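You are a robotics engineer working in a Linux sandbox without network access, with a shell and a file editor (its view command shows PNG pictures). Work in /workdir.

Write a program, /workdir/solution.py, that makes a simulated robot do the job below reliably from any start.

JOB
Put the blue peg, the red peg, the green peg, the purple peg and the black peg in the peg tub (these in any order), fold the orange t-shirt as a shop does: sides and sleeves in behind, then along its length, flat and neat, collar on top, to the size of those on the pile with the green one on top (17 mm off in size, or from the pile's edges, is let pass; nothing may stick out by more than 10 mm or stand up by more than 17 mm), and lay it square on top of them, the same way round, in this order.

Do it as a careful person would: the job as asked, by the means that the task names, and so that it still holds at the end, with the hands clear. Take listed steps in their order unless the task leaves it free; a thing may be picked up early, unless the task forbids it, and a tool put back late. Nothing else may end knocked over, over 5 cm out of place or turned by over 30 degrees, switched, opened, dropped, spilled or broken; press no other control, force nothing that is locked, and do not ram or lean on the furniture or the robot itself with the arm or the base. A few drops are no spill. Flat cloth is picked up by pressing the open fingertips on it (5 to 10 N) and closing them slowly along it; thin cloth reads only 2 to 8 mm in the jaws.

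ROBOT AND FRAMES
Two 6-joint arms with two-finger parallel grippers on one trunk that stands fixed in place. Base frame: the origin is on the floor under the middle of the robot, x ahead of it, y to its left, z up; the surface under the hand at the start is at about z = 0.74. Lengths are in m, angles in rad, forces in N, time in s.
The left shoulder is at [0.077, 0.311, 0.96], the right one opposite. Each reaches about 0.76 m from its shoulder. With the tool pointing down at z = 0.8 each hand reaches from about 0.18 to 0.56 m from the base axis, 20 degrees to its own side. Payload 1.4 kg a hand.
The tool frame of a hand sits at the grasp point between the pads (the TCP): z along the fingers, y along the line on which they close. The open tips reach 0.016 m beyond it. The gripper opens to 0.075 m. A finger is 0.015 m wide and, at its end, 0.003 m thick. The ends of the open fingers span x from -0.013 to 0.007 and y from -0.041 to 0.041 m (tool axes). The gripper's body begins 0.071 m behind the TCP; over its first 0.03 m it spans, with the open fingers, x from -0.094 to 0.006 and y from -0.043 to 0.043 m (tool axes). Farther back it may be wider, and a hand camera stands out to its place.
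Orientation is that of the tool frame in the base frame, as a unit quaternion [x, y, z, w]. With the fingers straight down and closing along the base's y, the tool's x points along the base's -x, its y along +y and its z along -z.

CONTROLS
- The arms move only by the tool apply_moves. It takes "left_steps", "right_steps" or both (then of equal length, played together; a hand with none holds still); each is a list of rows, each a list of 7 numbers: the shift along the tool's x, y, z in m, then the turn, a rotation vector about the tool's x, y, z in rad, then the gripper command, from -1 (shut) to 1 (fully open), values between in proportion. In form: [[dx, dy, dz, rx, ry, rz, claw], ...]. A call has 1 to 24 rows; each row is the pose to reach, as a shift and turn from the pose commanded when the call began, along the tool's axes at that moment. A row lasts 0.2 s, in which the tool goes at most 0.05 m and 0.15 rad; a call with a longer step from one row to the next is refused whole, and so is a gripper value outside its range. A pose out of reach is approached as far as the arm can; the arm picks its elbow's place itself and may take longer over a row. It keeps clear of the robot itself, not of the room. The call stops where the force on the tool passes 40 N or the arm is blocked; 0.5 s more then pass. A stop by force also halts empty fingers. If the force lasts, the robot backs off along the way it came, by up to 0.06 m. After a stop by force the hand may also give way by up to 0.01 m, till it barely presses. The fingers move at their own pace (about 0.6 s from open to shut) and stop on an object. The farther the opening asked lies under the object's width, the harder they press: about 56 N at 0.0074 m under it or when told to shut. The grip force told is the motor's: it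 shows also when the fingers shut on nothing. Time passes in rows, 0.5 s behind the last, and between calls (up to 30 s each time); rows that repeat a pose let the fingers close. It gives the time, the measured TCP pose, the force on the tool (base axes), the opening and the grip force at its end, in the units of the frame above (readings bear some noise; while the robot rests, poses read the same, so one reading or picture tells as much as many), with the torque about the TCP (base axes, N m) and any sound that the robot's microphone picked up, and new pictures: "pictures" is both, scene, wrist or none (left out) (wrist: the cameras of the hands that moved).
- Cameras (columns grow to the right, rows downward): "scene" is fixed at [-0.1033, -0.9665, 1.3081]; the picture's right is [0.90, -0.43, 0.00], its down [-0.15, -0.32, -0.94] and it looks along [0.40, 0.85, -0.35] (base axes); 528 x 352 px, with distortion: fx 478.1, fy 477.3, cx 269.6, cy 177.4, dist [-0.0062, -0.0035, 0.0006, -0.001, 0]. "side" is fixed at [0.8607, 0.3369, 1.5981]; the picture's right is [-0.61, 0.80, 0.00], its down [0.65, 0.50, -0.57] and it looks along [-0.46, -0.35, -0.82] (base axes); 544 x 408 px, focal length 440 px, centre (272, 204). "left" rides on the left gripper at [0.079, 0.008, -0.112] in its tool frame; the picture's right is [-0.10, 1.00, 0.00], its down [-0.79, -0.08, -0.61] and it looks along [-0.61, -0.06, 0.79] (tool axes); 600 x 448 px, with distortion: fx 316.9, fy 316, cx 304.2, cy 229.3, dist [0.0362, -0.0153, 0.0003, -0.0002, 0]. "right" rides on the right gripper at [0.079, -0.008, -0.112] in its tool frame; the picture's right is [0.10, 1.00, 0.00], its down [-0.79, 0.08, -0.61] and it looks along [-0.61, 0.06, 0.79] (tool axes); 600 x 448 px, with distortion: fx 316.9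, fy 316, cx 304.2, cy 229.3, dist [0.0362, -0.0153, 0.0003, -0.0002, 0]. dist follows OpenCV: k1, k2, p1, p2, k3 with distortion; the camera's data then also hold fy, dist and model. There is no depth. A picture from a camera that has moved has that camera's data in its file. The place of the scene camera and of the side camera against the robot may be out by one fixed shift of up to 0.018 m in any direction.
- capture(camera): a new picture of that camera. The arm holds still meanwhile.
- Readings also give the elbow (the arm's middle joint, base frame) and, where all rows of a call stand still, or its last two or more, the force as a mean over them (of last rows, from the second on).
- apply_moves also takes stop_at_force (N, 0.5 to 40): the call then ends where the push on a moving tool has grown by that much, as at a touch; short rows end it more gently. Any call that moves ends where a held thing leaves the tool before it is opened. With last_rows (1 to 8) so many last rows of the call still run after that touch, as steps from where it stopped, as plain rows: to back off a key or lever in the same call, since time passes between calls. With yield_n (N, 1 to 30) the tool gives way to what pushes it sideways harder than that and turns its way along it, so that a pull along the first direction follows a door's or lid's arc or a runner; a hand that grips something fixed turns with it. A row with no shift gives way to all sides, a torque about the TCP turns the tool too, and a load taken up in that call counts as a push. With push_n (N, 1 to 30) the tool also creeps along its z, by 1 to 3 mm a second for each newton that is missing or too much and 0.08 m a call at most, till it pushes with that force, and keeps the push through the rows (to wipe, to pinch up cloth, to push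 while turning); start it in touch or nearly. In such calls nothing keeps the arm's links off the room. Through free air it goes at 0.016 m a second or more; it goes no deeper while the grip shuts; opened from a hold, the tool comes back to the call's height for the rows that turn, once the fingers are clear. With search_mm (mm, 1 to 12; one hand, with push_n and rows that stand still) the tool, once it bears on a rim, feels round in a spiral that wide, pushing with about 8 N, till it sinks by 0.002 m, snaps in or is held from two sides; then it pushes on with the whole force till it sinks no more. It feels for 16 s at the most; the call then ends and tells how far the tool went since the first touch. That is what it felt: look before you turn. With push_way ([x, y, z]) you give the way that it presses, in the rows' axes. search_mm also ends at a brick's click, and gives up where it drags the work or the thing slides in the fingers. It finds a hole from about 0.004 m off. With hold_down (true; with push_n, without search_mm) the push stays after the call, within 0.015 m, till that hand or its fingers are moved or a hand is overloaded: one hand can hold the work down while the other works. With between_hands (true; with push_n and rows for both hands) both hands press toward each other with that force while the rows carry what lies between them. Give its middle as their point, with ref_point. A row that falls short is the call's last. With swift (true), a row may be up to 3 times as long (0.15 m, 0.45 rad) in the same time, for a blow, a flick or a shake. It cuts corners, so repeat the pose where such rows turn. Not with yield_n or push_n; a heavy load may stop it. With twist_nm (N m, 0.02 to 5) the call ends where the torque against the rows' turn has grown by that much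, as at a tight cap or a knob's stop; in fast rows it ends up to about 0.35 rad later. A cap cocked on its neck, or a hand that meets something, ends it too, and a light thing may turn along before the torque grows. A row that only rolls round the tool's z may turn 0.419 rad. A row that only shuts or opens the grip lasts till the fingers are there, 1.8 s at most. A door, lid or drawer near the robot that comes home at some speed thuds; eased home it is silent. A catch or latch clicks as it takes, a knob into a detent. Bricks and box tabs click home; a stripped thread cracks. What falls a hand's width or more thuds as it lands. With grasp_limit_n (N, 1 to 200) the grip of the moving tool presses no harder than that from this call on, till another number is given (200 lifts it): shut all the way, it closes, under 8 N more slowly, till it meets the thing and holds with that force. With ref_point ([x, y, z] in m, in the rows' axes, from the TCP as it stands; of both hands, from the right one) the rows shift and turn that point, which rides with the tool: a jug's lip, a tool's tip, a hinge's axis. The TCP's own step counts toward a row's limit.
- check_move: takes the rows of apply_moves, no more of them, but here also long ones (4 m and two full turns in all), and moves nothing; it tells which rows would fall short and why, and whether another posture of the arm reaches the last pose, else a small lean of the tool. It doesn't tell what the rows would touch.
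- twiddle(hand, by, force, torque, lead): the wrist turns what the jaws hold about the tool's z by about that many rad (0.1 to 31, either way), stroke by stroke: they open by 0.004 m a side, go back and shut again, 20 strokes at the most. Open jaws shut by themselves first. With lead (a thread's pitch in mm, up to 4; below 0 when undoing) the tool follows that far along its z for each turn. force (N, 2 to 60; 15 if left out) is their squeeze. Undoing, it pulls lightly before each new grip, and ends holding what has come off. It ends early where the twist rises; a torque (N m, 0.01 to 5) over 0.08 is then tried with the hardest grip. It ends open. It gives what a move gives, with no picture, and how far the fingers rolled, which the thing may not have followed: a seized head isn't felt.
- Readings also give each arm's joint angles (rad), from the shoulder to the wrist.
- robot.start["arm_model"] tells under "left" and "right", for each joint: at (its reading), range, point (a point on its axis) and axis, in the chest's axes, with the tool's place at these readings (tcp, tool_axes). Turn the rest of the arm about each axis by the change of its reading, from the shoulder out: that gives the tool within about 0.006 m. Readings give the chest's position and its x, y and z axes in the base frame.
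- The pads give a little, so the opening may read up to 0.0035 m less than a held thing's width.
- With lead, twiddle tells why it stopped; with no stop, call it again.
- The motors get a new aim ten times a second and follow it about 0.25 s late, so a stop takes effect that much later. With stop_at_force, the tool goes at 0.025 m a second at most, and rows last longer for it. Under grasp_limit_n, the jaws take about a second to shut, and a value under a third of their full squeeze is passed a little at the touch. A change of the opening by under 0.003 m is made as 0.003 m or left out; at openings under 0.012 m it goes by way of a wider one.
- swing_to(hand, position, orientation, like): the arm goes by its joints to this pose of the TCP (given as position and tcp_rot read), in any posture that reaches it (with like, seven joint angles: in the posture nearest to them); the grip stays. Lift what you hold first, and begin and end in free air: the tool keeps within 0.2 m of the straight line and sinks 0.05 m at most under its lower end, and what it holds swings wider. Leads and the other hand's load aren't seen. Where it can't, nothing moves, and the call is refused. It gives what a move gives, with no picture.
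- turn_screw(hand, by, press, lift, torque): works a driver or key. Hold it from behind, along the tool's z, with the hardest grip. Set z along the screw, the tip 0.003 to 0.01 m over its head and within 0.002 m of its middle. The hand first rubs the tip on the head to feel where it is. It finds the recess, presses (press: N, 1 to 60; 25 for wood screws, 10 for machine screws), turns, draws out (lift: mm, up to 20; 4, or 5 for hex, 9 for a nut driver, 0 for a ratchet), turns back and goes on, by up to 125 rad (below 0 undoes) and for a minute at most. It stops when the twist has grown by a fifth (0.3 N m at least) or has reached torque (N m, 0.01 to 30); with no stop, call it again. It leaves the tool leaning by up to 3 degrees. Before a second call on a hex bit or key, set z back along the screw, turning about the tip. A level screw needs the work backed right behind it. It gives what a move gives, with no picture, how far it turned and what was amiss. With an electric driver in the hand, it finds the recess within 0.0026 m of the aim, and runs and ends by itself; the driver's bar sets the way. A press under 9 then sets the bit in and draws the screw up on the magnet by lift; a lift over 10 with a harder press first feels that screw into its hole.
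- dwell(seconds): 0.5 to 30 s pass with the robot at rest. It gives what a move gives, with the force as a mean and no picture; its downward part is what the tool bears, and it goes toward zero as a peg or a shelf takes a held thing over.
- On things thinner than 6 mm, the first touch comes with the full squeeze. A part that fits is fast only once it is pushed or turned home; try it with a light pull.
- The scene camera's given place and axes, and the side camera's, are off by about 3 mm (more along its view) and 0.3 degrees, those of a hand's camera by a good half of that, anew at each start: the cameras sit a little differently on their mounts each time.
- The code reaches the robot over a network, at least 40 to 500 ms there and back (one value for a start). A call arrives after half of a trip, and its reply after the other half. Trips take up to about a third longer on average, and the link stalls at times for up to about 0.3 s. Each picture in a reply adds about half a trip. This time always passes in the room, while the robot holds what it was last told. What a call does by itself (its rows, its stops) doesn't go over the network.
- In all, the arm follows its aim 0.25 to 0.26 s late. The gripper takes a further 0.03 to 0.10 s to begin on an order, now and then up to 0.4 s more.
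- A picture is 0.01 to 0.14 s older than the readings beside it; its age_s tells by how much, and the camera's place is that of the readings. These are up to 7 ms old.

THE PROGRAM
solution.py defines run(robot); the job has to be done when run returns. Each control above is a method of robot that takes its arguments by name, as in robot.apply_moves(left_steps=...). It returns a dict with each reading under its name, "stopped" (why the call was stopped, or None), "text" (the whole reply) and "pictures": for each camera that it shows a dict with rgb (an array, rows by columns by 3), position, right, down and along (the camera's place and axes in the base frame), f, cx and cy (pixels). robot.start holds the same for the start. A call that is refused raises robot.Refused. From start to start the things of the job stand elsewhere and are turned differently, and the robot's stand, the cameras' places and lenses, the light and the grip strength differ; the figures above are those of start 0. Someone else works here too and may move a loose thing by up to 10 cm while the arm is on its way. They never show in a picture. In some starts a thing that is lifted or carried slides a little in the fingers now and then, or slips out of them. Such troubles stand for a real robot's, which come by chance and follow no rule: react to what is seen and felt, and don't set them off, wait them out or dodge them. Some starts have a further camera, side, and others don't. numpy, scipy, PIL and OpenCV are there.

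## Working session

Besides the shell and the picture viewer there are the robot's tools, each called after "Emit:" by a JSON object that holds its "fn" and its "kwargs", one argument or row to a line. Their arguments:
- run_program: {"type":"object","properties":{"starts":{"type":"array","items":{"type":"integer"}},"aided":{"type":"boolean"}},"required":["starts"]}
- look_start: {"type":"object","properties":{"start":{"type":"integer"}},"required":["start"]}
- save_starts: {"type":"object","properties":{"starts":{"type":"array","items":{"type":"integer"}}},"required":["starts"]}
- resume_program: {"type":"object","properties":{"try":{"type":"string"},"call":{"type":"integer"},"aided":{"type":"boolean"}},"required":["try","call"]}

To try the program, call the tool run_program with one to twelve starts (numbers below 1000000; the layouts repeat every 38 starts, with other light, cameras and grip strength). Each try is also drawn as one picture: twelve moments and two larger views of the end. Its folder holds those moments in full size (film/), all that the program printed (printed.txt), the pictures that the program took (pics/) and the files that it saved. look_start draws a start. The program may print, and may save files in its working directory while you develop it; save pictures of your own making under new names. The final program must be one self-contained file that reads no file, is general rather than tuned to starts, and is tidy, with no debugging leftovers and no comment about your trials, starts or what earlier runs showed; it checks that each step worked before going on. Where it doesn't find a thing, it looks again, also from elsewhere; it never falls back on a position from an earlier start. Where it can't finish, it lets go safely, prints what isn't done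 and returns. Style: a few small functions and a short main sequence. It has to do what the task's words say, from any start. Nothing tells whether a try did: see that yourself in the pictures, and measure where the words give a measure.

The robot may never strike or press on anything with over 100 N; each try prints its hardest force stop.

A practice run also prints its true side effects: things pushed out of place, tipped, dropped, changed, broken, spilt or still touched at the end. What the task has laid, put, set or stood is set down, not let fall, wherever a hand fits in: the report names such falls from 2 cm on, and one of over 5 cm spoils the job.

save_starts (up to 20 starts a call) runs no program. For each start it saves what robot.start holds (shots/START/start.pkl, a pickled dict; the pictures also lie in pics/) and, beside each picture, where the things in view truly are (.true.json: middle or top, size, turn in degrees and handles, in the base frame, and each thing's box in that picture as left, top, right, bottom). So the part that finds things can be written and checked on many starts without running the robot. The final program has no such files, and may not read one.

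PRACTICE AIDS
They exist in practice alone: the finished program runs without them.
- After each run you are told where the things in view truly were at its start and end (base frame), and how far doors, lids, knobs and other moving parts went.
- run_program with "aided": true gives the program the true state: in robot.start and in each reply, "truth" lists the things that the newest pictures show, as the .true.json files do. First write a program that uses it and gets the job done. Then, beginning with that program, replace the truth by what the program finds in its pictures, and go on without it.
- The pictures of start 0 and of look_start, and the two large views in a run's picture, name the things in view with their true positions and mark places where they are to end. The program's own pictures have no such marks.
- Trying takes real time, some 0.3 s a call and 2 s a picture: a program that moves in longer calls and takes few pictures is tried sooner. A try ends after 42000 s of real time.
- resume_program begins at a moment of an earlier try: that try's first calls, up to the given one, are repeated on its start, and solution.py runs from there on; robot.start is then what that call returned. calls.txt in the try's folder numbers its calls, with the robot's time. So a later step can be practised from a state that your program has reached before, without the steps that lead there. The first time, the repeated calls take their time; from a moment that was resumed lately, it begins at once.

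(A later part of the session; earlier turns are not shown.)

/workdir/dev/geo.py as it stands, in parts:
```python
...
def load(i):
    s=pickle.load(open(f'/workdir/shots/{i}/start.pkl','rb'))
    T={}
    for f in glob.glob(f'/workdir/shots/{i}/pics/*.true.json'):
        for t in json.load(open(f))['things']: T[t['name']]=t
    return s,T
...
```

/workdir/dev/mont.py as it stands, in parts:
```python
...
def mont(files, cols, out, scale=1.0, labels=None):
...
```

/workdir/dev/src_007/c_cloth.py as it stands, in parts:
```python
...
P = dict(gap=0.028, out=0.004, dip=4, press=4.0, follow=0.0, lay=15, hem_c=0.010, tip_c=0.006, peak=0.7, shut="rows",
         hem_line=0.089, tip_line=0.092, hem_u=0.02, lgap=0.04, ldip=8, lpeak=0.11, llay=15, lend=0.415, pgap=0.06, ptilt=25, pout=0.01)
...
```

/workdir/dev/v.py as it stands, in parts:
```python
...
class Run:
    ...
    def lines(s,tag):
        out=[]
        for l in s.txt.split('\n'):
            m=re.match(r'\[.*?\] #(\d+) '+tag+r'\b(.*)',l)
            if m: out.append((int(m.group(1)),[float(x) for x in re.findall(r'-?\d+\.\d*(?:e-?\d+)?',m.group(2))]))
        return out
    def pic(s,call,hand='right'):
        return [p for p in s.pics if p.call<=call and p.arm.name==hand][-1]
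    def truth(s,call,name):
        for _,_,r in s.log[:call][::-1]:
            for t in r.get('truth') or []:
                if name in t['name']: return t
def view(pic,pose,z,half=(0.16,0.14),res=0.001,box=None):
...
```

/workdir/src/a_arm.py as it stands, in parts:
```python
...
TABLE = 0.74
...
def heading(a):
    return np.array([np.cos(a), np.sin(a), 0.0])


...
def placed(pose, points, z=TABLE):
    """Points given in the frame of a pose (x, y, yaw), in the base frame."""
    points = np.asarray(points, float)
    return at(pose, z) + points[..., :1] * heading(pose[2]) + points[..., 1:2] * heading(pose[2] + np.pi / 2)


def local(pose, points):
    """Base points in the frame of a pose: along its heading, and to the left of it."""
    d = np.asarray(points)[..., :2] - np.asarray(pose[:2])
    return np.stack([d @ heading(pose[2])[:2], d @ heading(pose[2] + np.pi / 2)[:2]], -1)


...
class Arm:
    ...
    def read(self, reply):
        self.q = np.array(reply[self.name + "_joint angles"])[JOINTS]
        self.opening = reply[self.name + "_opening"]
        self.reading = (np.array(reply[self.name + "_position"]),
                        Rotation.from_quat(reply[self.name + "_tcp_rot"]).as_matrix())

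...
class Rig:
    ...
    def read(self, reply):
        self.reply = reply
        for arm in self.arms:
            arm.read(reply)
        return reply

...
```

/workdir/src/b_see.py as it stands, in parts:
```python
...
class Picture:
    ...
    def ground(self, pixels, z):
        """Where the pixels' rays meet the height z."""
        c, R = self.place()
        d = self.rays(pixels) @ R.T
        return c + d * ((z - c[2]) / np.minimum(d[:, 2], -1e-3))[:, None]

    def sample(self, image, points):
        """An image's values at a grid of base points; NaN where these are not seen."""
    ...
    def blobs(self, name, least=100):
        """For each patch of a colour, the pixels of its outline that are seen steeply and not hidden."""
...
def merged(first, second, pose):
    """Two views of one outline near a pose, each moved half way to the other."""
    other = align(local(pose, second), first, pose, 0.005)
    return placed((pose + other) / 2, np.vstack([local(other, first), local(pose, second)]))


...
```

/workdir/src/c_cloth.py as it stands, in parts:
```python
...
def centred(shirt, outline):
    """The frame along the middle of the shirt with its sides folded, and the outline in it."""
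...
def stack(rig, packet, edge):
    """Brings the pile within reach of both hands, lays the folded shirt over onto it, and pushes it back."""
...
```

View /workdir/dev/a.png

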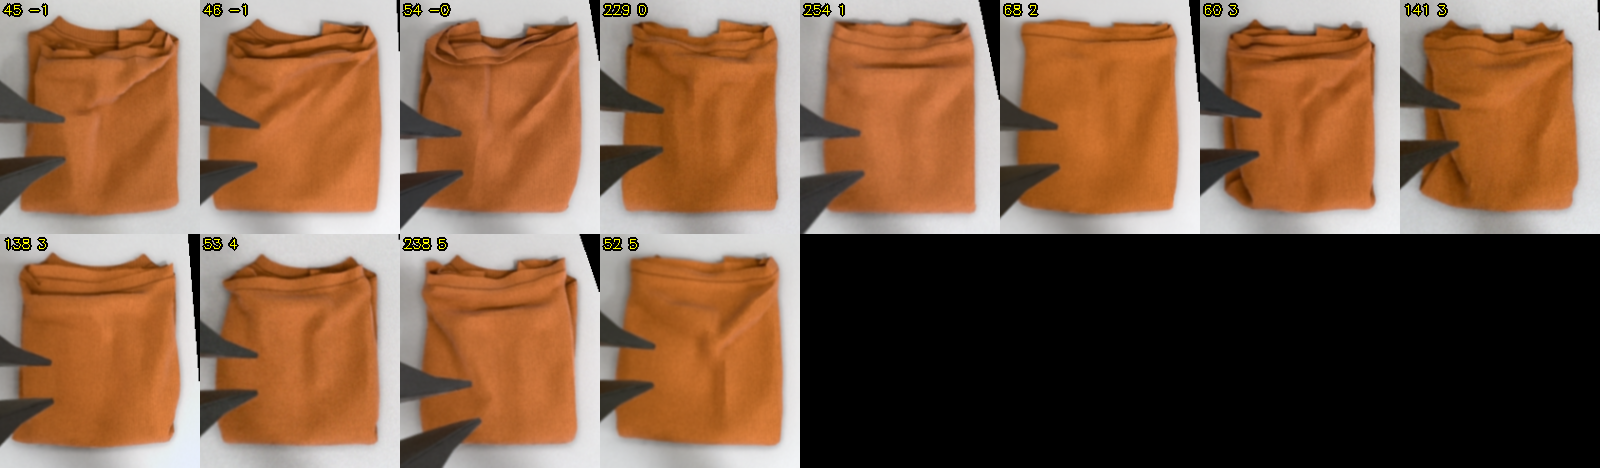

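```bash
cd /workdir; grep -A22 "saved near" runs/024_start60/dev.txt | cut -c1-175; cat > dev/a1.py <<'EOF'
# skew of the laid shirt against the readings of the pinch at the fold
exec(open('/workdir/dev/v.py').read())
rows=[]
for d in sorted(sum((glob.glob('/workdir/runs/'+g) for g in sys.argv[1].split(',')),[])):
    r=Run(d.split('/')[-1])
    if not r.lines('LAID'): continue
    c=r.lines('LAID')[0][0]; pile=np.array([v for k,v in r.lines('pile') if k<c][-1][:3]); p=r.pic(c)
    U,V=np.meshgrid(np.arange(-0.1,-0.01,0.001),np.arange(-0.075,0.075,0.001),indexing='ij')
    G=placed(pile,np.stack([U,V],-1),0.80); m=(p.sample(p.colour[...,2],G)>0.55).astype(np.uint8)
    n,lab,st,_=cv2.connectedComponentsWithStats(m); k=1+np.argmax(st[1:,2]); ang=-np.degrees(np.polyfit(V[lab==k],U[lab==k],1)[0]); pu=U[lab==k].mean()
    o=local(pile,p.ground(max(p.blobs('orange',4000),key=len),0.794)); e=o[(o[:,0]<-0.08)&(np.abs(o[:,1])<0.07)]; fold=-np.degrees(np.polyfit(e[:,1],e[:,0],1)[0])
    sh=[v for k,v in r.lines('shut') if k<c][-2:]; to=[v for k,v in r.lines('touch') if k<c][-2:]; dp=[v for k,v in r.lines('deeper') if k<c][-1]
    txt=[l for l in r.txt.split('\n') if ' shut ' in l and int(l.split('#')[1].split()[0])<c][-2:]; tl=[int(l.split('tilt ')[1].split()[0]) for l in txt]
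    ca=[v for k,v in r.lines('carried') if k<c][-2:]
    gr=[[v for k,v in r.lines('grip '+h) if k<c][-1] for h in('right','left')]
    rows.append((ang-fold,r.name,ang,fold,(pu-e[:,0].mean())*1e3,sh,to,dp,tl,ca,gr))
rows.sort(key=lambda x:x[0])
print('skew name print fold dist | open R L | later R L | touch z R L | shut z R L | Fz R L | deeper | tilt | grip u,v R L | off z')
for s,n,a,f,du,sh,to,dp,tl,ca,gr in rows:
    print('%5.1f %-8s %5.1f %5.1f %3.0f | %4.1f %4.1f | %4.1f %4.1f | %4.1f %4.1f | %4.1f %4.1f | %4.1f %4.1f | %4.1f %4.1f | %d %d | %.0f %.0f %.0f %.0f | %.0f %.0f %.0f %.0f'%(s,n,a,f,du,sh[0][-2]*1e3,sh[1][-2]*1e3,ca[0][-2]*1e3,ca[1][-2]*1e3,to[0][2],to[1][2],sh[0][2],sh[1][2],sh[0][3],sh[1][3],dp[0]*1e3,dp[1]*1e3,*tl,*(np.array(gr)[:,:2].ravel()*1e3),*(np.array(gr)[:,2:4].ravel()*1e3)))
pickle.dump(rows,open('/tmp/a1.pkl','wb'))
EOF
python3 dev/a1.py '022*,023*,024*'
```

```text
[631.3|4534] saved near call 308
[640.6|4558] #311 packet [ 0.3298 -0.0431  3.1425] [0.2253 0.178 ] fit [0.2091 0.1725] 0.0011 TRUE [0.336, -0.041]  top 0.786
[644.0|4566] #313 grip right [-0.1031  0.0648] offset [-0.0086  0.003   0.    ]
[649.6|4580] #315 grip left [-0.1113 -0.0659] offset [-0.0123 -0.0002  0.    ]
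[654.4|4689] #318 touch err [-4.   0.2  0.8] tilt 30 Fz 7.6 open 0.0417 grip 0.2
[654.4|4705] #319 touch err [ 1.1 -0.2  5. ] tilt 31 Fz 8.7 open 0.042 grip 0.0
[658.1|4827] #321 shut err [6.3 1.6 2.9] tilt 31 Fz 6.9 open 0.0056 grip 34.3
[658.1|4846] #322 shut err [13.9 -3.   6.3] tilt 32 Fz 4.3 open 0.0067 grip 19.7
[658.1|4872] #323 deeper [ 0.004  -0.0011]
[661.1|4963] #324 carried True err [ 2.9  1.5 -2.4] tilt 35 Fz 1.0 open 0.005 grip 57.1
[661.1|4976] #325 carried True err [ 5.3 -2.7 -0.3] tilt 34 Fz 0.2 open 0.0064 grip 18.5
[665.8|5127] #327 carried True err [ 0.9  2.5 -2.8] tilt 31 Fz -2.2 open 0.005 grip 57.3
[665.8|5139] #328 carried True err [ 5.  -1.9 -1.4] tilt 31 Fz -3.0 open 0.0064 grip 19.0
[665.8|5158] #329 far 0.04
[672.6|5327] #330 carried True err [-0.4  3.4 -3.8] tilt 35 Fz 0.0 open 0.0048 grip 56.8
[672.6|5338] #331 carried True err [ 4.3 -1.6  1.3] tilt 56 Fz -1.6 open 0.0064 grip 17.6
[677.6|5480] #333 carried True err [-7.2  5.  -3.3] tilt 36 Fz -1.0 open 0.0048 grip 56.8
[677.6|5494] #334 carried True err [-0.9  1.4 -8.4] tilt 35 Fz -1.3 open 0.0064 grip 17.6
[680.2|5581] #336 carried True err [-4.5  3.5 -1.6] tilt 37 Fz 0.3 open 0.0048 grip 56.4
[680.2|5596] #337 carried True err [ 3.9 -1.9 -2.7] tilt 37 Fz 0.4 open 0.0064 grip 17.8
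[685.0|5772] #341 down err [ 0.4 -0.3  0.1] tilt 37 Fz -0.8 open 0.0064 grip 18.0
[685.0|5772] #341 down err [-0.1  1.   0.7] tilt 37 Fz 0.6 open 0.0048 grip 57.1
[698.7|5868] #346 packet [ 0.3935 -0.2517  0.0576] [0.2279 0.2005] fit [0.2083 0.1804] 0.0021 TRUE [0.383, -0.252]  top 0.820
skew name print fold dist | open R L | later R L | touch z R L | shut z R L | Fz R L | deeper | tilt | grip u,v R L | off z
-11.1 022_216   -4.9   6.2  35 |  4.2  8.1 |  4.2  7.0 | -1.0  6.1 |  2.0  8.2 |  4.2  7.6 |  2.3  0.2 | 31 31 | -99 62 -114 -66 | -11 4 -2 -8
 -6.7 024_60    -8.7  -2.1  55 |  5.6  6.7 |  4.8  6.4 |  0.8  5.0 |  2.9  6.3 |  6.9  4.3 |  4.0 -1.1 | 31 32 | -103 65 -111 -66 | -9 3 -12 -0
 -5.1 023_245   -2.5   2.6  53 |  6.3  7.5 |  5.4  7.2 |  0.8  5.0 |  2.7  7.7 |  4.8  5.1 |  0.7 -0.4 | 31 32 | -91 65 -107 -65 | -2 7 -15 -8
 -4.6 022_204   -5.6  -1.0  54 |  7.4  6.8 |  6.8  6.3 |  7.3  2.3 |  8.9  3.9 |  8.2  5.3 |  1.6 -1.6 | 27 26 | -109 69 -111 -68 | -8 11 -23 -8
 -3.9 024_254   -5.6  -1.8  46 |  6.1  6.5 |  5.0  5.0 | -2.1  3.8 | -1.5  6.0 |  4.1  7.3 |  2.2  4.9 | 30 31 | -111 64 -111 -66 | -0 6 -6 -8
 -3.8 022_218   -7.2  -3.5  65 |  7.0  6.1 |  6.4  4.5 |  1.3  4.5 |  3.7  7.3 |  4.6  6.7 |  4.1  0.7 | 26 27 | -111 72 -113 -72 | -8 12 -14 -10
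 -3.4 023_233   -3.9  -0.6  61 |  6.6  6.9 |  6.3  6.6 |  5.3  2.0 |  8.1  5.0 |  6.4  7.1 | -2.5  1.9 | 26 25 | -112 72 -111 -72 | -2 14 -2 -13
 -2.8 024_141   -2.1   0.7  54 |  5.5  8.1 |  5.2  7.3 |  2.1  2.1 |  3.8  5.7 |  6.6  6.9 |  2.7  2.7 | 26 26 | -101 69 -107 -70 | -8 5 -8 -10
 -2.6 024_54    -6.2  -3.6  49 |  5.3  5.7 |  5.1  5.5 | -4.5  2.3 | -2.7  3.6 |  4.4  5.1 |  5.0  1.3 | 25 26 | -108 72 -108 -74 | -3 2 -18 -12
 -2.5 023_238   -7.2  -4.7  50 |  6.4  7.0 |  5.1  6.7 | -0.6  4.0 |  2.1  6.4 |  5.6  8.0 |  5.5  2.6 | 30 31 | -95 65 -109 -64 | -2 4 -13 -3
 -1.9 024_68    -2.9  -1.0  52 |  7.5  7.5 |  7.0  7.3 |  3.4  2.4 |  5.9  5.2 |  5.7  5.5 | -0.6 -1.1 | 26 26 | -110 69 -111 -72 | -8 9 -12 -8
 -1.9 022_195    4.7   6.6  45 |  7.0  6.6 |  6.3  6.3 |  2.2  1.3 |  6.2  4.2 |  6.9  7.1 |  4.6  2.6 | 26 26 | -102 68 -113 -69 | -1 5 -9 -11
 -1.8 022_224   -4.2  -2.4  51 |  7.3  6.6 |  6.6  6.6 |  0.9  2.4 |  4.0  6.1 |  6.2  5.7 |  3.0  2.7 | 26 26 | -113 67 -114 -70 | -10 9 -8 -7
 -1.6 024_229    1.2   2.7  50 |  5.3  7.7 |  4.9  7.3 |  5.6  1.3 |  6.6  3.0 |  6.7  5.8 |  0.8  3.0 | 26 26 | -108 68 -112 -68 | -5 6 -7 -9
 -1.5 023_249   -1.0   0.5  54 |  7.0  7.0 |  6.7  6.7 | -1.0  1.1 |  2.0  2.3 |  6.5  4.2 |  5.4  1.7 | 26 26 | -108 67 -108 -66 | -6 1 -15 -9
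 -0.9 024_52    -6.1  -5.2  55 |  7.3  4.6 |  6.7  4.3 |  7.4  2.6 |  9.3  4.5 |  9.5  8.1 |  3.8  3.3 | 26 26 | -110 76 -107 -76 | -16 19 -14 -1
 -0.9 024_238   -4.9  -4.1  56 |  6.1  6.7 |  5.1  6.4 |  1.2  3.5 |  3.0  5.9 |  6.6  7.7 |  4.3  4.5 | 26 26 | -107 67 -107 -69 | -4 9 -8 -7
 -0.7 023_229    2.9   3.6  59 |  6.3  7.0 |  5.9  5.3 |  5.7  1.7 |  7.5  3.9 |  7.3  6.3 | -0.6  0.4 | 26 26 | -110 70 -108 -70 | -6 10 -4 -11
 -0.5 023_263   -5.6  -5.1  55 |  5.1  7.3 |  4.9  6.7 |  1.4  2.0 |  3.4  5.2 |  5.2  7.9 |  2.5  1.1 | 26 27 | -102 74 -110 -74 | -9 12 -6 -11
 -0.3 024_138   -1.6  -1.3  62 |  6.2  6.6 |  5.5  6.2 |  3.5  2.5 |  5.2  5.3 |  5.1  7.9 | -1.1  4.3 | 26 26 | -114 72 -111 -74 | -7 12 -13 -10
 -0.2 023_251   -3.1  -2.9  53 |  6.8  6.8 |  6.5  6.2 | -0.4  3.7 |  3.6  5.6 |  7.3  6.2 |  2.8  2.2 | 26 26 | -106 68 -108 -68 | -4 10 -14 -7
  0.3 022_201   -2.0  -2.3  61 |  7.0  6.5 |  6.8  4.7 |  5.6  4.2 |  7.3  7.7 |  5.9  6.7 |  0.4  0.4 | 26 26 | -114 79 -113 -78 | -6 20 -11 -12
  0.4 022_199   -2.5  -2.9  60 |  6.4  7.5 |  6.1  7.0 | -0.2  1.5 |  2.9  4.4 |  5.3  5.2 |  3.4  2.6 | 26 26 | -101 66 -108 -70 | -4 4 1 -8
  0.5 023_230    0.5   0.0  54 |  8.4  6.3 |  5.4  6.0 |  5.0  3.6 |  7.0  5.9 |  5.6  5.8 | -0.8  4.4 | 26 26 | -109 72 -109 -72 | -7 12 -7 -10
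  1.3 022_209    0.4  -0.9  56 |  6.7  4.9 |  6.1  4.6 | -1.6  4.8 |  0.7  8.5 |  5.6  6.8 |  5.8 -0.9 | 25 27 | -112 71 -105 -72 | -3 11 -4 -3
  1.5 023_252   -5.3  -6.8  56 |  7.8  6.7 |  7.3  6.3 |  6.6  5.8 |  7.8  8.5 |  5.9  8.9 | -1.5  2.3 | 26 27 | -108 72 -107 -70 | -21 14 -6 -7
  1.8 024_46    -1.3  -3.1  61 |  7.0  4.9 |  6.7  4.3 |  1.8  3.3 |  4.5  6.2 |  7.0  8.1 |  3.0  3.0 | 26 26 | -109 77 -109 -77 | -3 15 -4 -11
  2.0 023_228   -1.7  -3.7  58 |  6.8  6.3 |  6.3  6.0 |  4.0  4.4 |  6.4  5.8 |  6.0  5.9 | -0.6  1.0 | 26 26 | -112 75 -110 -74 | 0 15 -8 -5
  2.5 024_45    -2.9  -5.4  63 |  7.8  6.7 |  7.2  6.5 |  1.0  3.6 |  2.2  6.4 |  7.0  6.3 |  4.3  3.1 | 25 26 | -116 70 -112 -68 | -6 2 -14 -10
  3.2 022_190    0.1  -3.1  67 |  6.8  6.4 |  6.2  5.2 |  5.1  4.7 |  7.2  6.9 |  8.2  6.6 |  1.6  1.3 | 26 26 | -115 72 -115 -72 | -5 14 -6 -1
  3.3 022_227    2.0  -1.3  64 |  6.7  6.9 |  6.3  6.5 |  3.9  4.4 |  5.2  6.1 |  7.1  8.0 |  3.5  5.4 | 26 26 | -117 69 -114 -67 | -13 10 -13 -4
  4.4 023_416   -7.3 -11.6  50 |  8.4  6.5 |  7.4  6.2 | -2.8  5.4 | -0.1  6.7 |  6.9  6.2 |  7.4  1.3 | 30 32 | -108 62 -107 -60 | -2 4 -19 -1
  6.1 022_222    3.0  -3.0  58 |  7.5  6.1 |  7.0  5.2 |  0.8  1.9 |  3.1  4.5 |  3.8  5.5 |  0.1  0.7 | 25 26 | -110 69 -101 -67 | -2 11 -15 -4
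  7.4 024_53     0.3  -7.1  65 |  8.3  5.8 |  7.7  5.4 |  4.5  4.3 |  5.7  5.8 |  6.3  6.7 |  0.6  1.9 | 26 26 | -112 71 -111 -71 | -2 13 -7 -11
```

```bash
cd /workdir; cat > dev/a2.py <<'EOF'
# packet after the hem fold, after the turn, and laid
exec(open('/workdir/dev/v.py').read())
rows=pickle.load(open('/tmp/a1.pkl','rb')); F=[];L=[]
sel=[x for x in rows if x[1] in sys.argv[1:]]
A,B,C=[],[],[]
for x in sel:
    r=Run(x[1].replace('_','_start')); c=r.lines('LAID')[0][0]; P=[(k,v) for k,v in r.lines('packet') if k<c]
    pile=np.array([v for k,v in r.lines('pile') if k<c][-1][:3])
    for out,(k,v) in((A,P[0]),(B,P[-1])): out.append(view(r.pic(k),np.array(v[:3]),0.752,half=(0.135,0.115),res=0.0011))
    C.append(view(r.pic(c),pile,0.797,half=(0.135,0.115),res=0.0011)[:,::-1].copy()); L.append('%s %.0f n%d'%(x[1],x[0],len(P)))
mont(A+B+C,len(sel),'/workdir/dev/a.png',0.95,L+['']*2*len(L))
EOF
python3 dev/a2.py 022_216 024_60 023_245 024_254 024_54 024_68 024_52 024_53
```

```text
(no output)
```

View /workdir/dev/a.png

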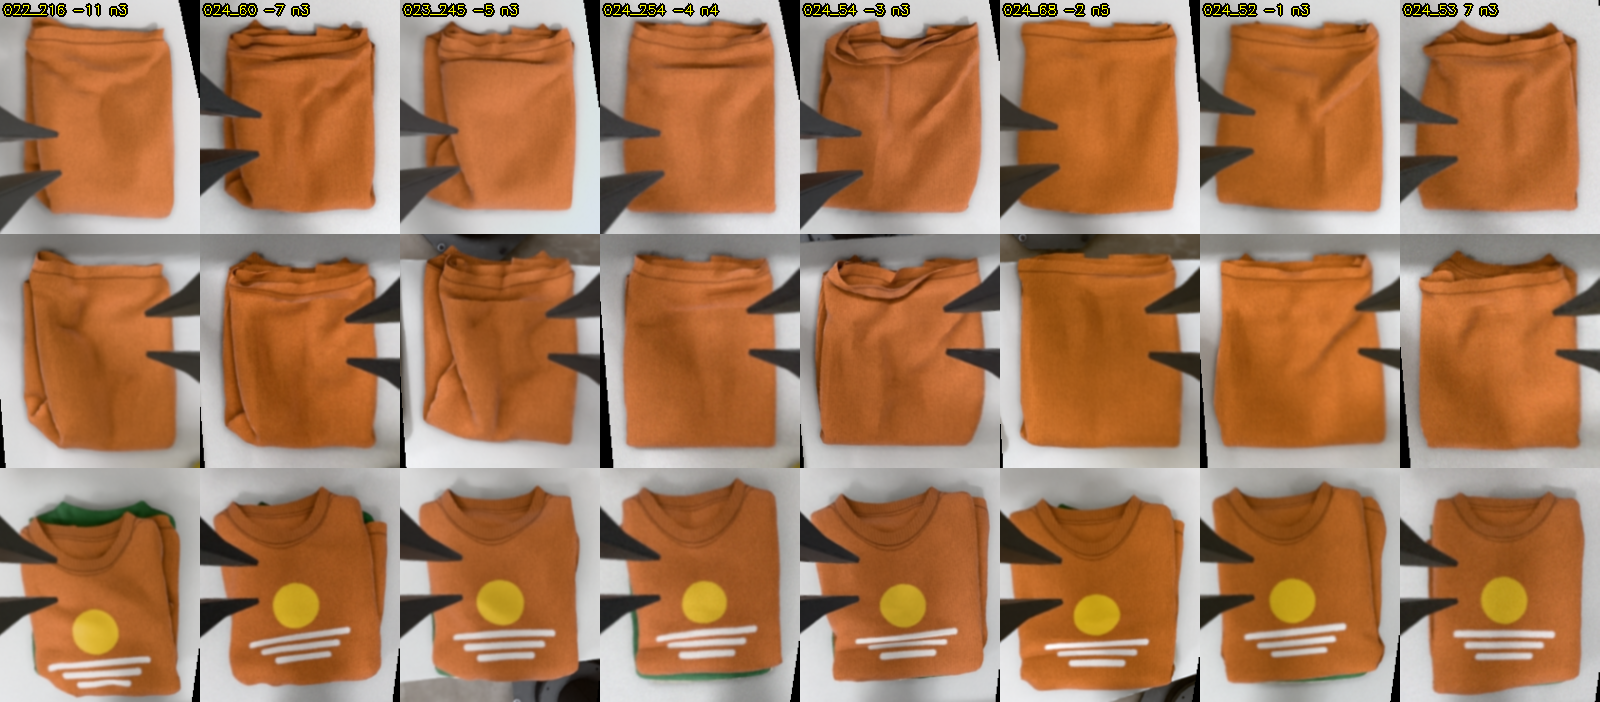

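```bash
cd /workdir; cat > dev/a3.py <<'EOF'
# lateral place of the hem against the neck (true points), stage by stage; + = toward the shirt's left as it lay open
exec(open('/workdir/dev/v.py').read())
def note(*a,**k): pass
exec(open('/workdir/src/c_cloth.py').read())
A=[]
for d in sorted(sum((glob.glob('/workdir/runs/'+g) for g in sys.argv[1].split(',')),[])):
    r=Run(d.split('/')[-1])
    if not r.lines('LAID'): continue
    kb,b=r.lines('base')[0]; gr=[g for g in r.lines('grip right') if g[0]<kb][-1]
    ks,sh=[(c,v) for c,v in r.lines('shirt') if c<gr[0]][-1]; sh=np.array(sh[:3])
    pics=[p for p in r.pics if p.call<=ks and p.arm.name=='right'][-2:]
    pts=merged(*(p.ground(p.cloth,TABLE+0.004) for p in pics),sh); pose,o=centred(sh,local(sh,pts))
    c=r.lines('LAID')[0][0]; P=[(k,v) for k,v in r.lines('packet') if k<=c]
    def lat(k,pose,s=1):
        t=r.truth(k,'orange'); C=local(pose,t['own_corners']); n=local(pose,t['neck']); return s*(C[:2,1].mean()-n[1])*1e3, (C[:2,0].mean()-n[0])*1e3
    s0=lat(ks,pose)[0]; x=[lat(k,np.array(v[:3]),s) for (k,v),s in((P[0],1),(P[-2],1),(P[-1],-1))]
    row=[s0,x[0][0]-s0,x[1][0]-s0,x[2][0]-s0,x[0][1],x[1][1],x[2][1],b[0]*1e3,b[1]*1e3,np.degrees(b[2]),P[0][1][4]*1e3,P[-1][1][4]*1e3,sh[1]*100,sh[0]*100]; A.append(row)
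    print(r.name.ljust(8),' '.join('%5.0f'%v for v in row))
A=np.array(A); print('         strip  fold  turn  laid | along fold turn laid | base u v yaw | width fold laid | y x'); print('mean    ',' '.join('%5.1f'%v for v in A.mean(0))); print('sd      ',' '.join('%5.1f'%v for v in A.std(0)))
print(np.corrcoef(A.T)[[1,3]].round(2)); pickle.dump(A,open('/tmp/a3.pkl','wb'))
EOF
python3 dev/a3.py '022*,023*,024*'; grep -n "0.009" old/022/c_cloth.py old/023/c_cloth.py | cut -c1-170
```

```text
022_190    -13    18    18     9   -14   -15   -38    10   -19     2   191   189   -22    30
022_195     -3     5     5    -4    18    17     7   -11   -18    -7   182   196   -20    25
022_199     -8    11    10    10     4     3   -39    -8    10    -0   189   184   -17    30
022_201     -4     5     6     5    -9    -9   -26    -6    -4     2   192   204   -16    31
022_204    -10     9     9    -6     8     7   -12    -0    -5    -5   182   194   -19    25
022_209     -8     9     9     3     6     3   -17    -9    -6     3   183   199   -21    30
022_216      4    -6    -8   -22    19    17     7    -1   -26    -3   172   180   -23    27
022_218     -1     5     4    -2    -4    -5   -44    -6    -6     0   191   203   -22    26
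022_222    -13    46    47    48   -20   -21   -35    -2   -27    -2   173   180   -19    26
022_224     -1    16    13    -6    13    13    -5    -1     8    -2   184   189   -14    32
022_227     -3    -1    -0    15    -2    -4   -28    -4   -18    -1   184   190   -23    25
023_228     -7    16    14    18    -3    -5   -24    10     2     3   193   191   -21    32
023_229      5     3     4    -8    11    11   -18    -2   -19    -3   182   190   -21    27
023_230      2     4     2     8     4     3   -11     1   -16    -4   189   189   -21    27
023_233      3     3     4    -8     0     1   -25   -11    -5    -3   185   195   -20    28
023_238      7     5     4   -27     9     7   -10   -11   -13    -2   169   198   -21    27
023_245      5   -15   -13   -15    -0    -3   -29     7     1     1   176   186   -18    33
023_249    -11    -6    -6     6    10     9   -18    -7   -46    -7   180   183   -23    27
023_251     -8     6     6     9     9     8   -14    -6    21     5   185   190   -15    30
023_252    -19    32    29    24     6     3   -16     9    12     1   190   182   -16    30
023_263      4     2     3    -1    12    10   -14    -7    -5    -1   181   192   -16    30
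023_416      1     5     4   -16    11    12    -4   -14   -32    -5   174   174   -21    26
024_138    -11    10     9    12    -5    -5   -27     2    14    -1   186   190   -15    30
024_141    -10     7     6     5     0    -1   -21    -9   -19    -6   181   183   -21    26
024_229     -0    -1    -2     8    16    16    -2    -2   -13    -4   180   188   -22    27
024_238     -9    12    11     1     1     2    -9     5    -4    -4   179   182   -21    27
024_254     -2     2     1    16    20    18    -4    -5    -9    -3   174   181   -22    27
024_45     -18    27    27    11   -19   -18   -36     2   -35    -5   183   179   -20    28
024_46      -4     4     4   -11    -6    -6   -21   -15   -37    -4   188   197   -19    26
024_52     -14     5     5   -20     8     8   -17   -14   -40    -6   192   202   -20    28
024_53      -7    30    30     5   -14   -14   -34     1   -46    -7   184   180   -21    27
024_54      -8     7     6   -14    14    11    -4   -17   -14    -6   188   201   -21    26
024_60      -9     3     2   -37     4     2   -26   -12   -14    -4   174   200   -21    27
024_68      -5     6     6     8    15    14   -12   -15     2     0   182   197   -16    31
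         strip  fold  turn  laid | along fold turn laid | base u v yaw | width fold laid | y x
mean      -5.2   8.3   8.0   0.7   3.6   2.6 -18.4  -4.4 -12.5  -2.3 182.9 189.9 -19.7  28.1
sd         6.7  11.4  11.3  15.7  10.4  10.2  12.6   7.4  16.7   3.2   6.2   7.9   2.4   2.2
[[-0.61  1.    1.    0.6  -0.58 -0.58 -0.35  0.33 -0.04  0.05  0.18 -0.28  0.23 -0.01]
 [-0.45  0.6   0.61  1.   -0.41 -0.42 -0.32  0.44  0.18  0.3   0.26 -0.39  0.22  0.11]]
old/022/c_cloth.py:364:    hold.carry(np.r_[placed(base, (0, 0.009))[:2], base[2]], (end - 0.02, TABLE + 0.055, 165), (end, TABLE + 0.025, 180))
old/022/c_cloth.py:479:        middle = spot + 0.009j * way * np.sign(turn)
old/023/c_cloth.py:364:    hold.carry(np.r_[placed(base, (0, 0.009))[:2], base[2]], (end - 0.02, TABLE + 0.055, 165), (end, TABLE + 0.025, 180))
old/023/c_cloth.py:479:        middle = spot + 0.009j * way * np.sign(turn)
```

```bash
cd /workdir; diff <(sed -n '/^class Hold/,/def side/p' old/022/c_cloth.py) <(sed -n '/^class Hold/,/def side/p' src/c_cloth.py); grep -n "common" old/022/c_cloth.py old/023/c_cloth.py | grep return | cut -c1-200; cat > dev/a4.py <<'EOF'
# does the layers' shift during the lay follow from the hands' bites?
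exec(open('/workdir/dev/v.py').read())
A3=pickle.load(open('/tmp/a3.pkl','rb')); R1={x[1]:x for x in pickle.load(open('/tmp/a1.pkl','rb'))}; i=-1; X=[];N=[]
for d in sorted(sum((glob.glob('/workdir/runs/'+g) for g in '022*,023*,024*'.split(',')),[])):
    r=Run(d.split('/')[-1])
    if not r.lines('LAID'): continue
    i+=1; c=r.lines('LAID')[0][0]; s,n,ang,fold,du,sh,to,dp,tl,ca,gr=R1[r.name]
    pose=np.array([v for k,v in r.lines('packet') if k<c][-1][:3]); ahead=heading(pose[2]); pile=np.array([v for k,v in r.lines('pile') if k<c][-1][:3])
    pr=[r.lines('probe '+h)[-1][1] for h in('right','left')]; common=np.mean([p[0] for p in pr])
    off=[placed((0,0,pile[2]),(0.5*p[0]+0.35*common-0.0007*sd,p[1]+0.003*sd),0) for p,sd in zip(pr,(-1,1))]
    al=np.array([g[0]+np.array(g[2:5])@ahead-o@ahead for g,o in zip(gr,off)]); corr=al.mean()-al
    e=[np.array(x[:3])/1e3@ahead for x in sh]
    X.append([A3[i,3]-A3[i,2],ang,fold,(corr[1]-corr[0])*1e3,(dp[1]-dp[0])*1e3,(e[1]-e[0])*1e3,(sh[1][-2]-sh[0][-2])*1e3,to[1][2]-to[0][2],sh[1][3]-sh[0][3],(gr[1][0]-gr[0][0])*1e3,A3[i,2],A3[i,3],A3[i,6]-A3[i,5],(corr+dp).mean()*1e3]); N.append(r.name)
X=np.array(X); names='shift print fold corr deeper shut open z Fz edge before after along bite'.split()
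print(' '*8,' '.join('%6s'%n for n in names))
for j in np.argsort(X[:,0]): print(N[j].ljust(8),' '.join('%6.1f'%v for v in X[j]))
print('mean    ',' '.join('%6.1f'%v for v in X.mean(0))); print('sd      ',' '.join('%6.1f'%v for v in X.std(0)))
for j in range(3): print(names[j].ljust(8),' '.join('%6.2f'%v for v in np.corrcoef(X.T)[j]))
def reg(y,*k):
    M=np.c_[X[:,[names.index(n) for n in k]],np.ones(len(X))]; Y=X[:,names.index(y)]; c=np.linalg.lstsq(M,Y,rcond=None)[0]; print(y,dict(zip(k+('1',),c.round(2))),'res',(Y-M@c).std().round(1))
for y in('shift','print','fold'): reg(y,'corr','deeper'); reg(y,'corr','deeper','z'); reg(y,'corr','deeper','edge'); reg(y,'corr','deeper','open')
reg('along','bite')
EOF
python3 dev/a4.py
```

```text
old/022/c_cloth.py:545:    return {arm: placed((0, 0, pile[2]), (0.5 * u + 0.35 * common - 0.0007 * arm.side - 0.005, v + 0.003 * arm.side), 0)
old/023/c_cloth.py:545:    return {arm: placed((0, 0, pile[2]), (0.5 * u + 0.35 * common - 0.0007 * arm.side - 0.002, v + 0.003 * arm.side), 0)
          shift  print   fold   corr deeper   shut   open      z     Fz   edge before  after  along   bite
024_60    -38.6   -8.7   -2.1    5.8   -5.1   -7.6    1.1    4.2   -2.6   -8.2    1.7  -36.9  -28.4    1.4
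023_238   -31.1   -7.2   -4.7    3.6   -2.9   -3.2    0.6    4.6    2.4  -14.2    4.4  -26.7  -17.4    4.0
024_52    -24.9   -6.1   -5.2   -0.4   -0.5   -2.7   -2.7   -4.8   -1.4    3.1    5.3  -19.6  -24.6    3.5
024_53    -24.7    0.3   -7.1  -12.0    1.3    0.9   -2.5   -0.2    0.4    0.6   29.6    4.9  -20.0    1.3
024_54    -20.1   -6.2   -3.6  -11.9   -3.7  -10.0    0.4    6.8    0.7    0.0    5.7  -14.4  -14.8    3.2
023_416   -19.8   -7.3  -11.6  -12.7   -6.1  -10.2   -1.9    8.2   -0.7    0.5    4.2  -15.6  -16.1    4.3
022_224   -19.0   -4.2   -2.4    1.8   -0.3    0.1   -0.7    1.5   -0.5   -0.9   13.3   -5.7  -17.5    2.9
024_45    -16.1   -2.9   -5.4  -14.6   -1.2   -2.3   -1.1    2.6   -0.7    3.7   27.4   11.3  -17.4    3.7
024_46    -14.9   -1.3   -3.1   -3.5    0.0   -1.2   -2.1    1.5    1.1   -0.2    4.2  -10.7  -14.7    3.0
022_204   -14.8   -5.6   -1.0  -12.6   -3.2   -2.6   -0.6   -5.0   -2.9   -1.7    8.7   -6.2  -18.7    0.0
022_216   -14.4   -4.9    6.2   16.9   -2.1   -6.7    3.9    7.1    3.4  -14.7   -7.6  -22.0  -10.5    1.3
023_233   -12.1   -3.9   -0.6   -9.1    4.4    2.8    0.3   -3.3    0.7    0.4    4.0   -8.1  -25.8   -0.3
023_229   -11.8    2.9    3.6   -1.1    1.0   -1.3    0.7   -4.0   -1.0    2.8    3.6   -8.2  -29.3   -0.1
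024_238   -10.4   -4.9   -4.1   -4.6    0.2    0.4    0.6    2.3    1.1    0.1   11.1    0.6  -10.1    4.4
022_195    -9.8    4.7    6.6   -1.3   -2.0    1.0   -0.4   -0.9    0.2  -11.5    5.3   -4.5   -9.5    3.6
022_190    -8.9    0.1   -3.1   -2.3   -0.3   -0.8   -0.4   -0.4   -1.6    0.0   18.2    9.3  -23.9    1.4
022_209    -6.3    0.4   -0.9  -12.5   -6.7  -10.2   -1.8    6.4    1.2    6.4    9.4    3.2  -20.1    2.4
022_218    -5.8   -7.2   -3.5   -2.7   -3.4   -4.5   -0.9    3.2    2.1   -1.9    3.7   -2.1  -38.7    2.4
023_252    -5.2   -5.3   -6.8    8.6    3.8    5.4   -1.1   -0.8    3.0    1.6   29.4   24.1  -19.4    0.4
023_263    -3.6   -5.6   -5.1   12.2   -1.4    0.2    2.2    0.6    2.7   -8.3    2.7   -0.9  -23.8    1.8
023_245    -1.9   -2.5    2.6    1.9   -1.1   -1.6    1.2    4.2    0.3  -15.4  -13.0  -14.9  -25.6    0.2
024_141    -0.9   -2.1    0.7    6.1    0.0    2.4    2.6    0.0    0.3   -6.3    6.3    5.4  -20.3    2.7
022_199    -0.5   -2.5   -2.9    4.4   -0.8    0.1    1.1    1.7   -0.1   -7.1   10.2    9.7  -41.8    3.0
022_201    -0.5   -2.0   -2.3   -6.3    0.0   -1.2   -0.5   -1.4    0.8    1.0    5.6    5.1  -17.9    0.4
022_222     0.5    3.0   -3.0  -17.7    0.6    1.5   -1.4    1.1    1.7    9.0   47.0   47.5  -13.3    0.4
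024_68      1.6   -2.9   -1.0   -5.7   -0.5   -0.3    0.0   -1.0   -0.2   -1.8    6.3    8.0  -26.8   -0.9
023_251     3.0   -3.1   -2.9   -7.7   -0.6   -2.4    0.0    4.1   -1.1   -2.1    6.0    8.9  -22.3    2.5
023_228     3.3   -1.7   -3.7  -11.7    1.6    0.7   -0.5    0.4   -0.1    1.6   14.3   17.6  -18.5    0.2
024_138     3.5   -1.6   -1.3  -12.0    5.4    5.3    0.4   -1.0    2.8    2.5    9.0   12.5  -21.6    1.6
023_230     5.9    0.5    0.0   -0.4    5.2    6.4   -2.1   -1.4    0.2    0.5    2.5    8.4  -14.8    1.8
024_229    10.0    1.2    2.7    1.7    2.2    5.0    2.4   -4.3   -0.9   -4.5   -2.3    7.7  -18.3    1.9
023_249    12.4   -1.0    0.5   -9.4   -3.7   -4.6    0.0    2.1   -2.3    0.3   -6.1    6.3  -27.0    3.6
024_254    14.7   -5.6   -1.8  -13.9    2.7   -3.1    0.4    5.9    3.2    0.0    1.0   15.8  -21.5    3.6
022_227    15.1    2.0   -1.3   -5.2    1.9    0.6    0.2    0.5    0.9    3.4   -0.1   15.0  -23.8    4.4
mean       -7.2   -2.7   -2.0   -3.8   -0.5   -1.3   -0.1    1.2    0.4   -1.8    8.0    0.7  -21.0    2.1
sd         12.6    3.3    3.6    8.2    2.9    4.2    1.5    3.4    1.6    5.7   11.3   15.7    7.0    1.5
shift      1.00   0.46   0.29  -0.16   0.45   0.42   0.18  -0.15   0.19   0.22  -0.14   0.70  -0.13  -0.07
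print      0.46   1.00   0.47  -0.21   0.34   0.44  -0.12  -0.38  -0.09   0.26   0.21   0.52   0.16  -0.14
fold       0.29   0.47   1.00   0.30   0.11   0.16   0.53  -0.20  -0.03  -0.40  -0.47  -0.10   0.06  -0.24
shift {'corr': np.float64(-0.25), 'deeper': np.float64(1.95), '1': np.float64(-7.31)} res 11.1
shift {'corr': np.float64(-0.24), 'deeper': np.float64(2.26), 'z': np.float64(0.48), '1': np.float64(-7.72)} res 11.0
shift {'corr': np.float64(-0.25), 'deeper': np.float64(1.95), 'edge': np.float64(-0.01), '1': np.float64(-7.34)} res 11.1
shift {'corr': np.float64(-0.6), 'deeper': np.float64(1.94), 'open': np.float64(3.38), '1': np.float64(-8.36)} res 10.3
print {'corr': np.float64(-0.08), 'deeper': np.float64(0.38), '1': np.float64(-2.83)} res 3.0
print {'corr': np.float64(-0.09), 'deeper': np.float64(0.2), 'z': np.float64(-0.28), '1': np.float64(-2.59)} res 2.9
print {'corr': np.float64(-0.06), 'deeper': np.float64(0.36), 'edge': np.float64(0.05), '1': np.float64(-2.65)} res 3.0
print {'corr': np.float64(-0.08), 'deeper': np.float64(0.38), 'open': np.float64(-0.01), '1': np.float64(-2.82)} res 3.0
fold {'corr': np.float64(0.13), 'deeper': np.float64(0.14), '1': np.float64(-1.43)} res 3.4
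fold {'corr': np.float64(0.13), 'deeper': np.float64(0.01), 'z': np.float64(-0.19), '1': np.float64(-1.26)} res 3.4
fold {'corr': np.float64(-0.01), 'deeper': np.float64(0.28), 'edge': np.float64(-0.29), '1': np.float64(-2.41)} res 3.2
fold {'corr': np.float64(0.0), 'deeper': np.float64(0.14), 'open': np.float64(1.28), '1': np.float64(-1.82)} res 3.0
along {'bite': np.float64(0.73), '1': np.float64(-22.52)} res 6.9
```

```bash
cd /workdir; cat > dev/a5.py <<'EOF'
exec(open('/workdir/dev/v.py').read())
A3=pickle.load(open('/tmp/a3.pkl','rb')); F=[]; i=-1
for d in sorted(sum((glob.glob('/workdir/runs/'+g) for g in '022*,023*,024*'.split(',')),[])):
    r=Run(d.split('/')[-1]); laid=r.lines('LAID')
    if not laid: continue
    i+=1; pile=[v for c,v in r.lines('pile') if c<laid[0][0]][-1][:3]
    im=view(r.pic(laid[0][0]),pile,0.797,res=0.0011,half=(0.135,0.12)); g=cv2.GaussianBlur(im,(0,0),4); im=cv2.addWeighted(im,2.2,g,-1.2,0)
    F.append((A3[i,3],im,'%s %.0f>%.0f'%(r.name[2:],A3[i,2],A3[i,3])))
F.sort(key=lambda x:x[0])
mont([f[1] for f in F],8,'/workdir/dev/a.png',1,[f[2] for f in F])
EOF
python3 dev/a5.py
```

```text
(no output)
```

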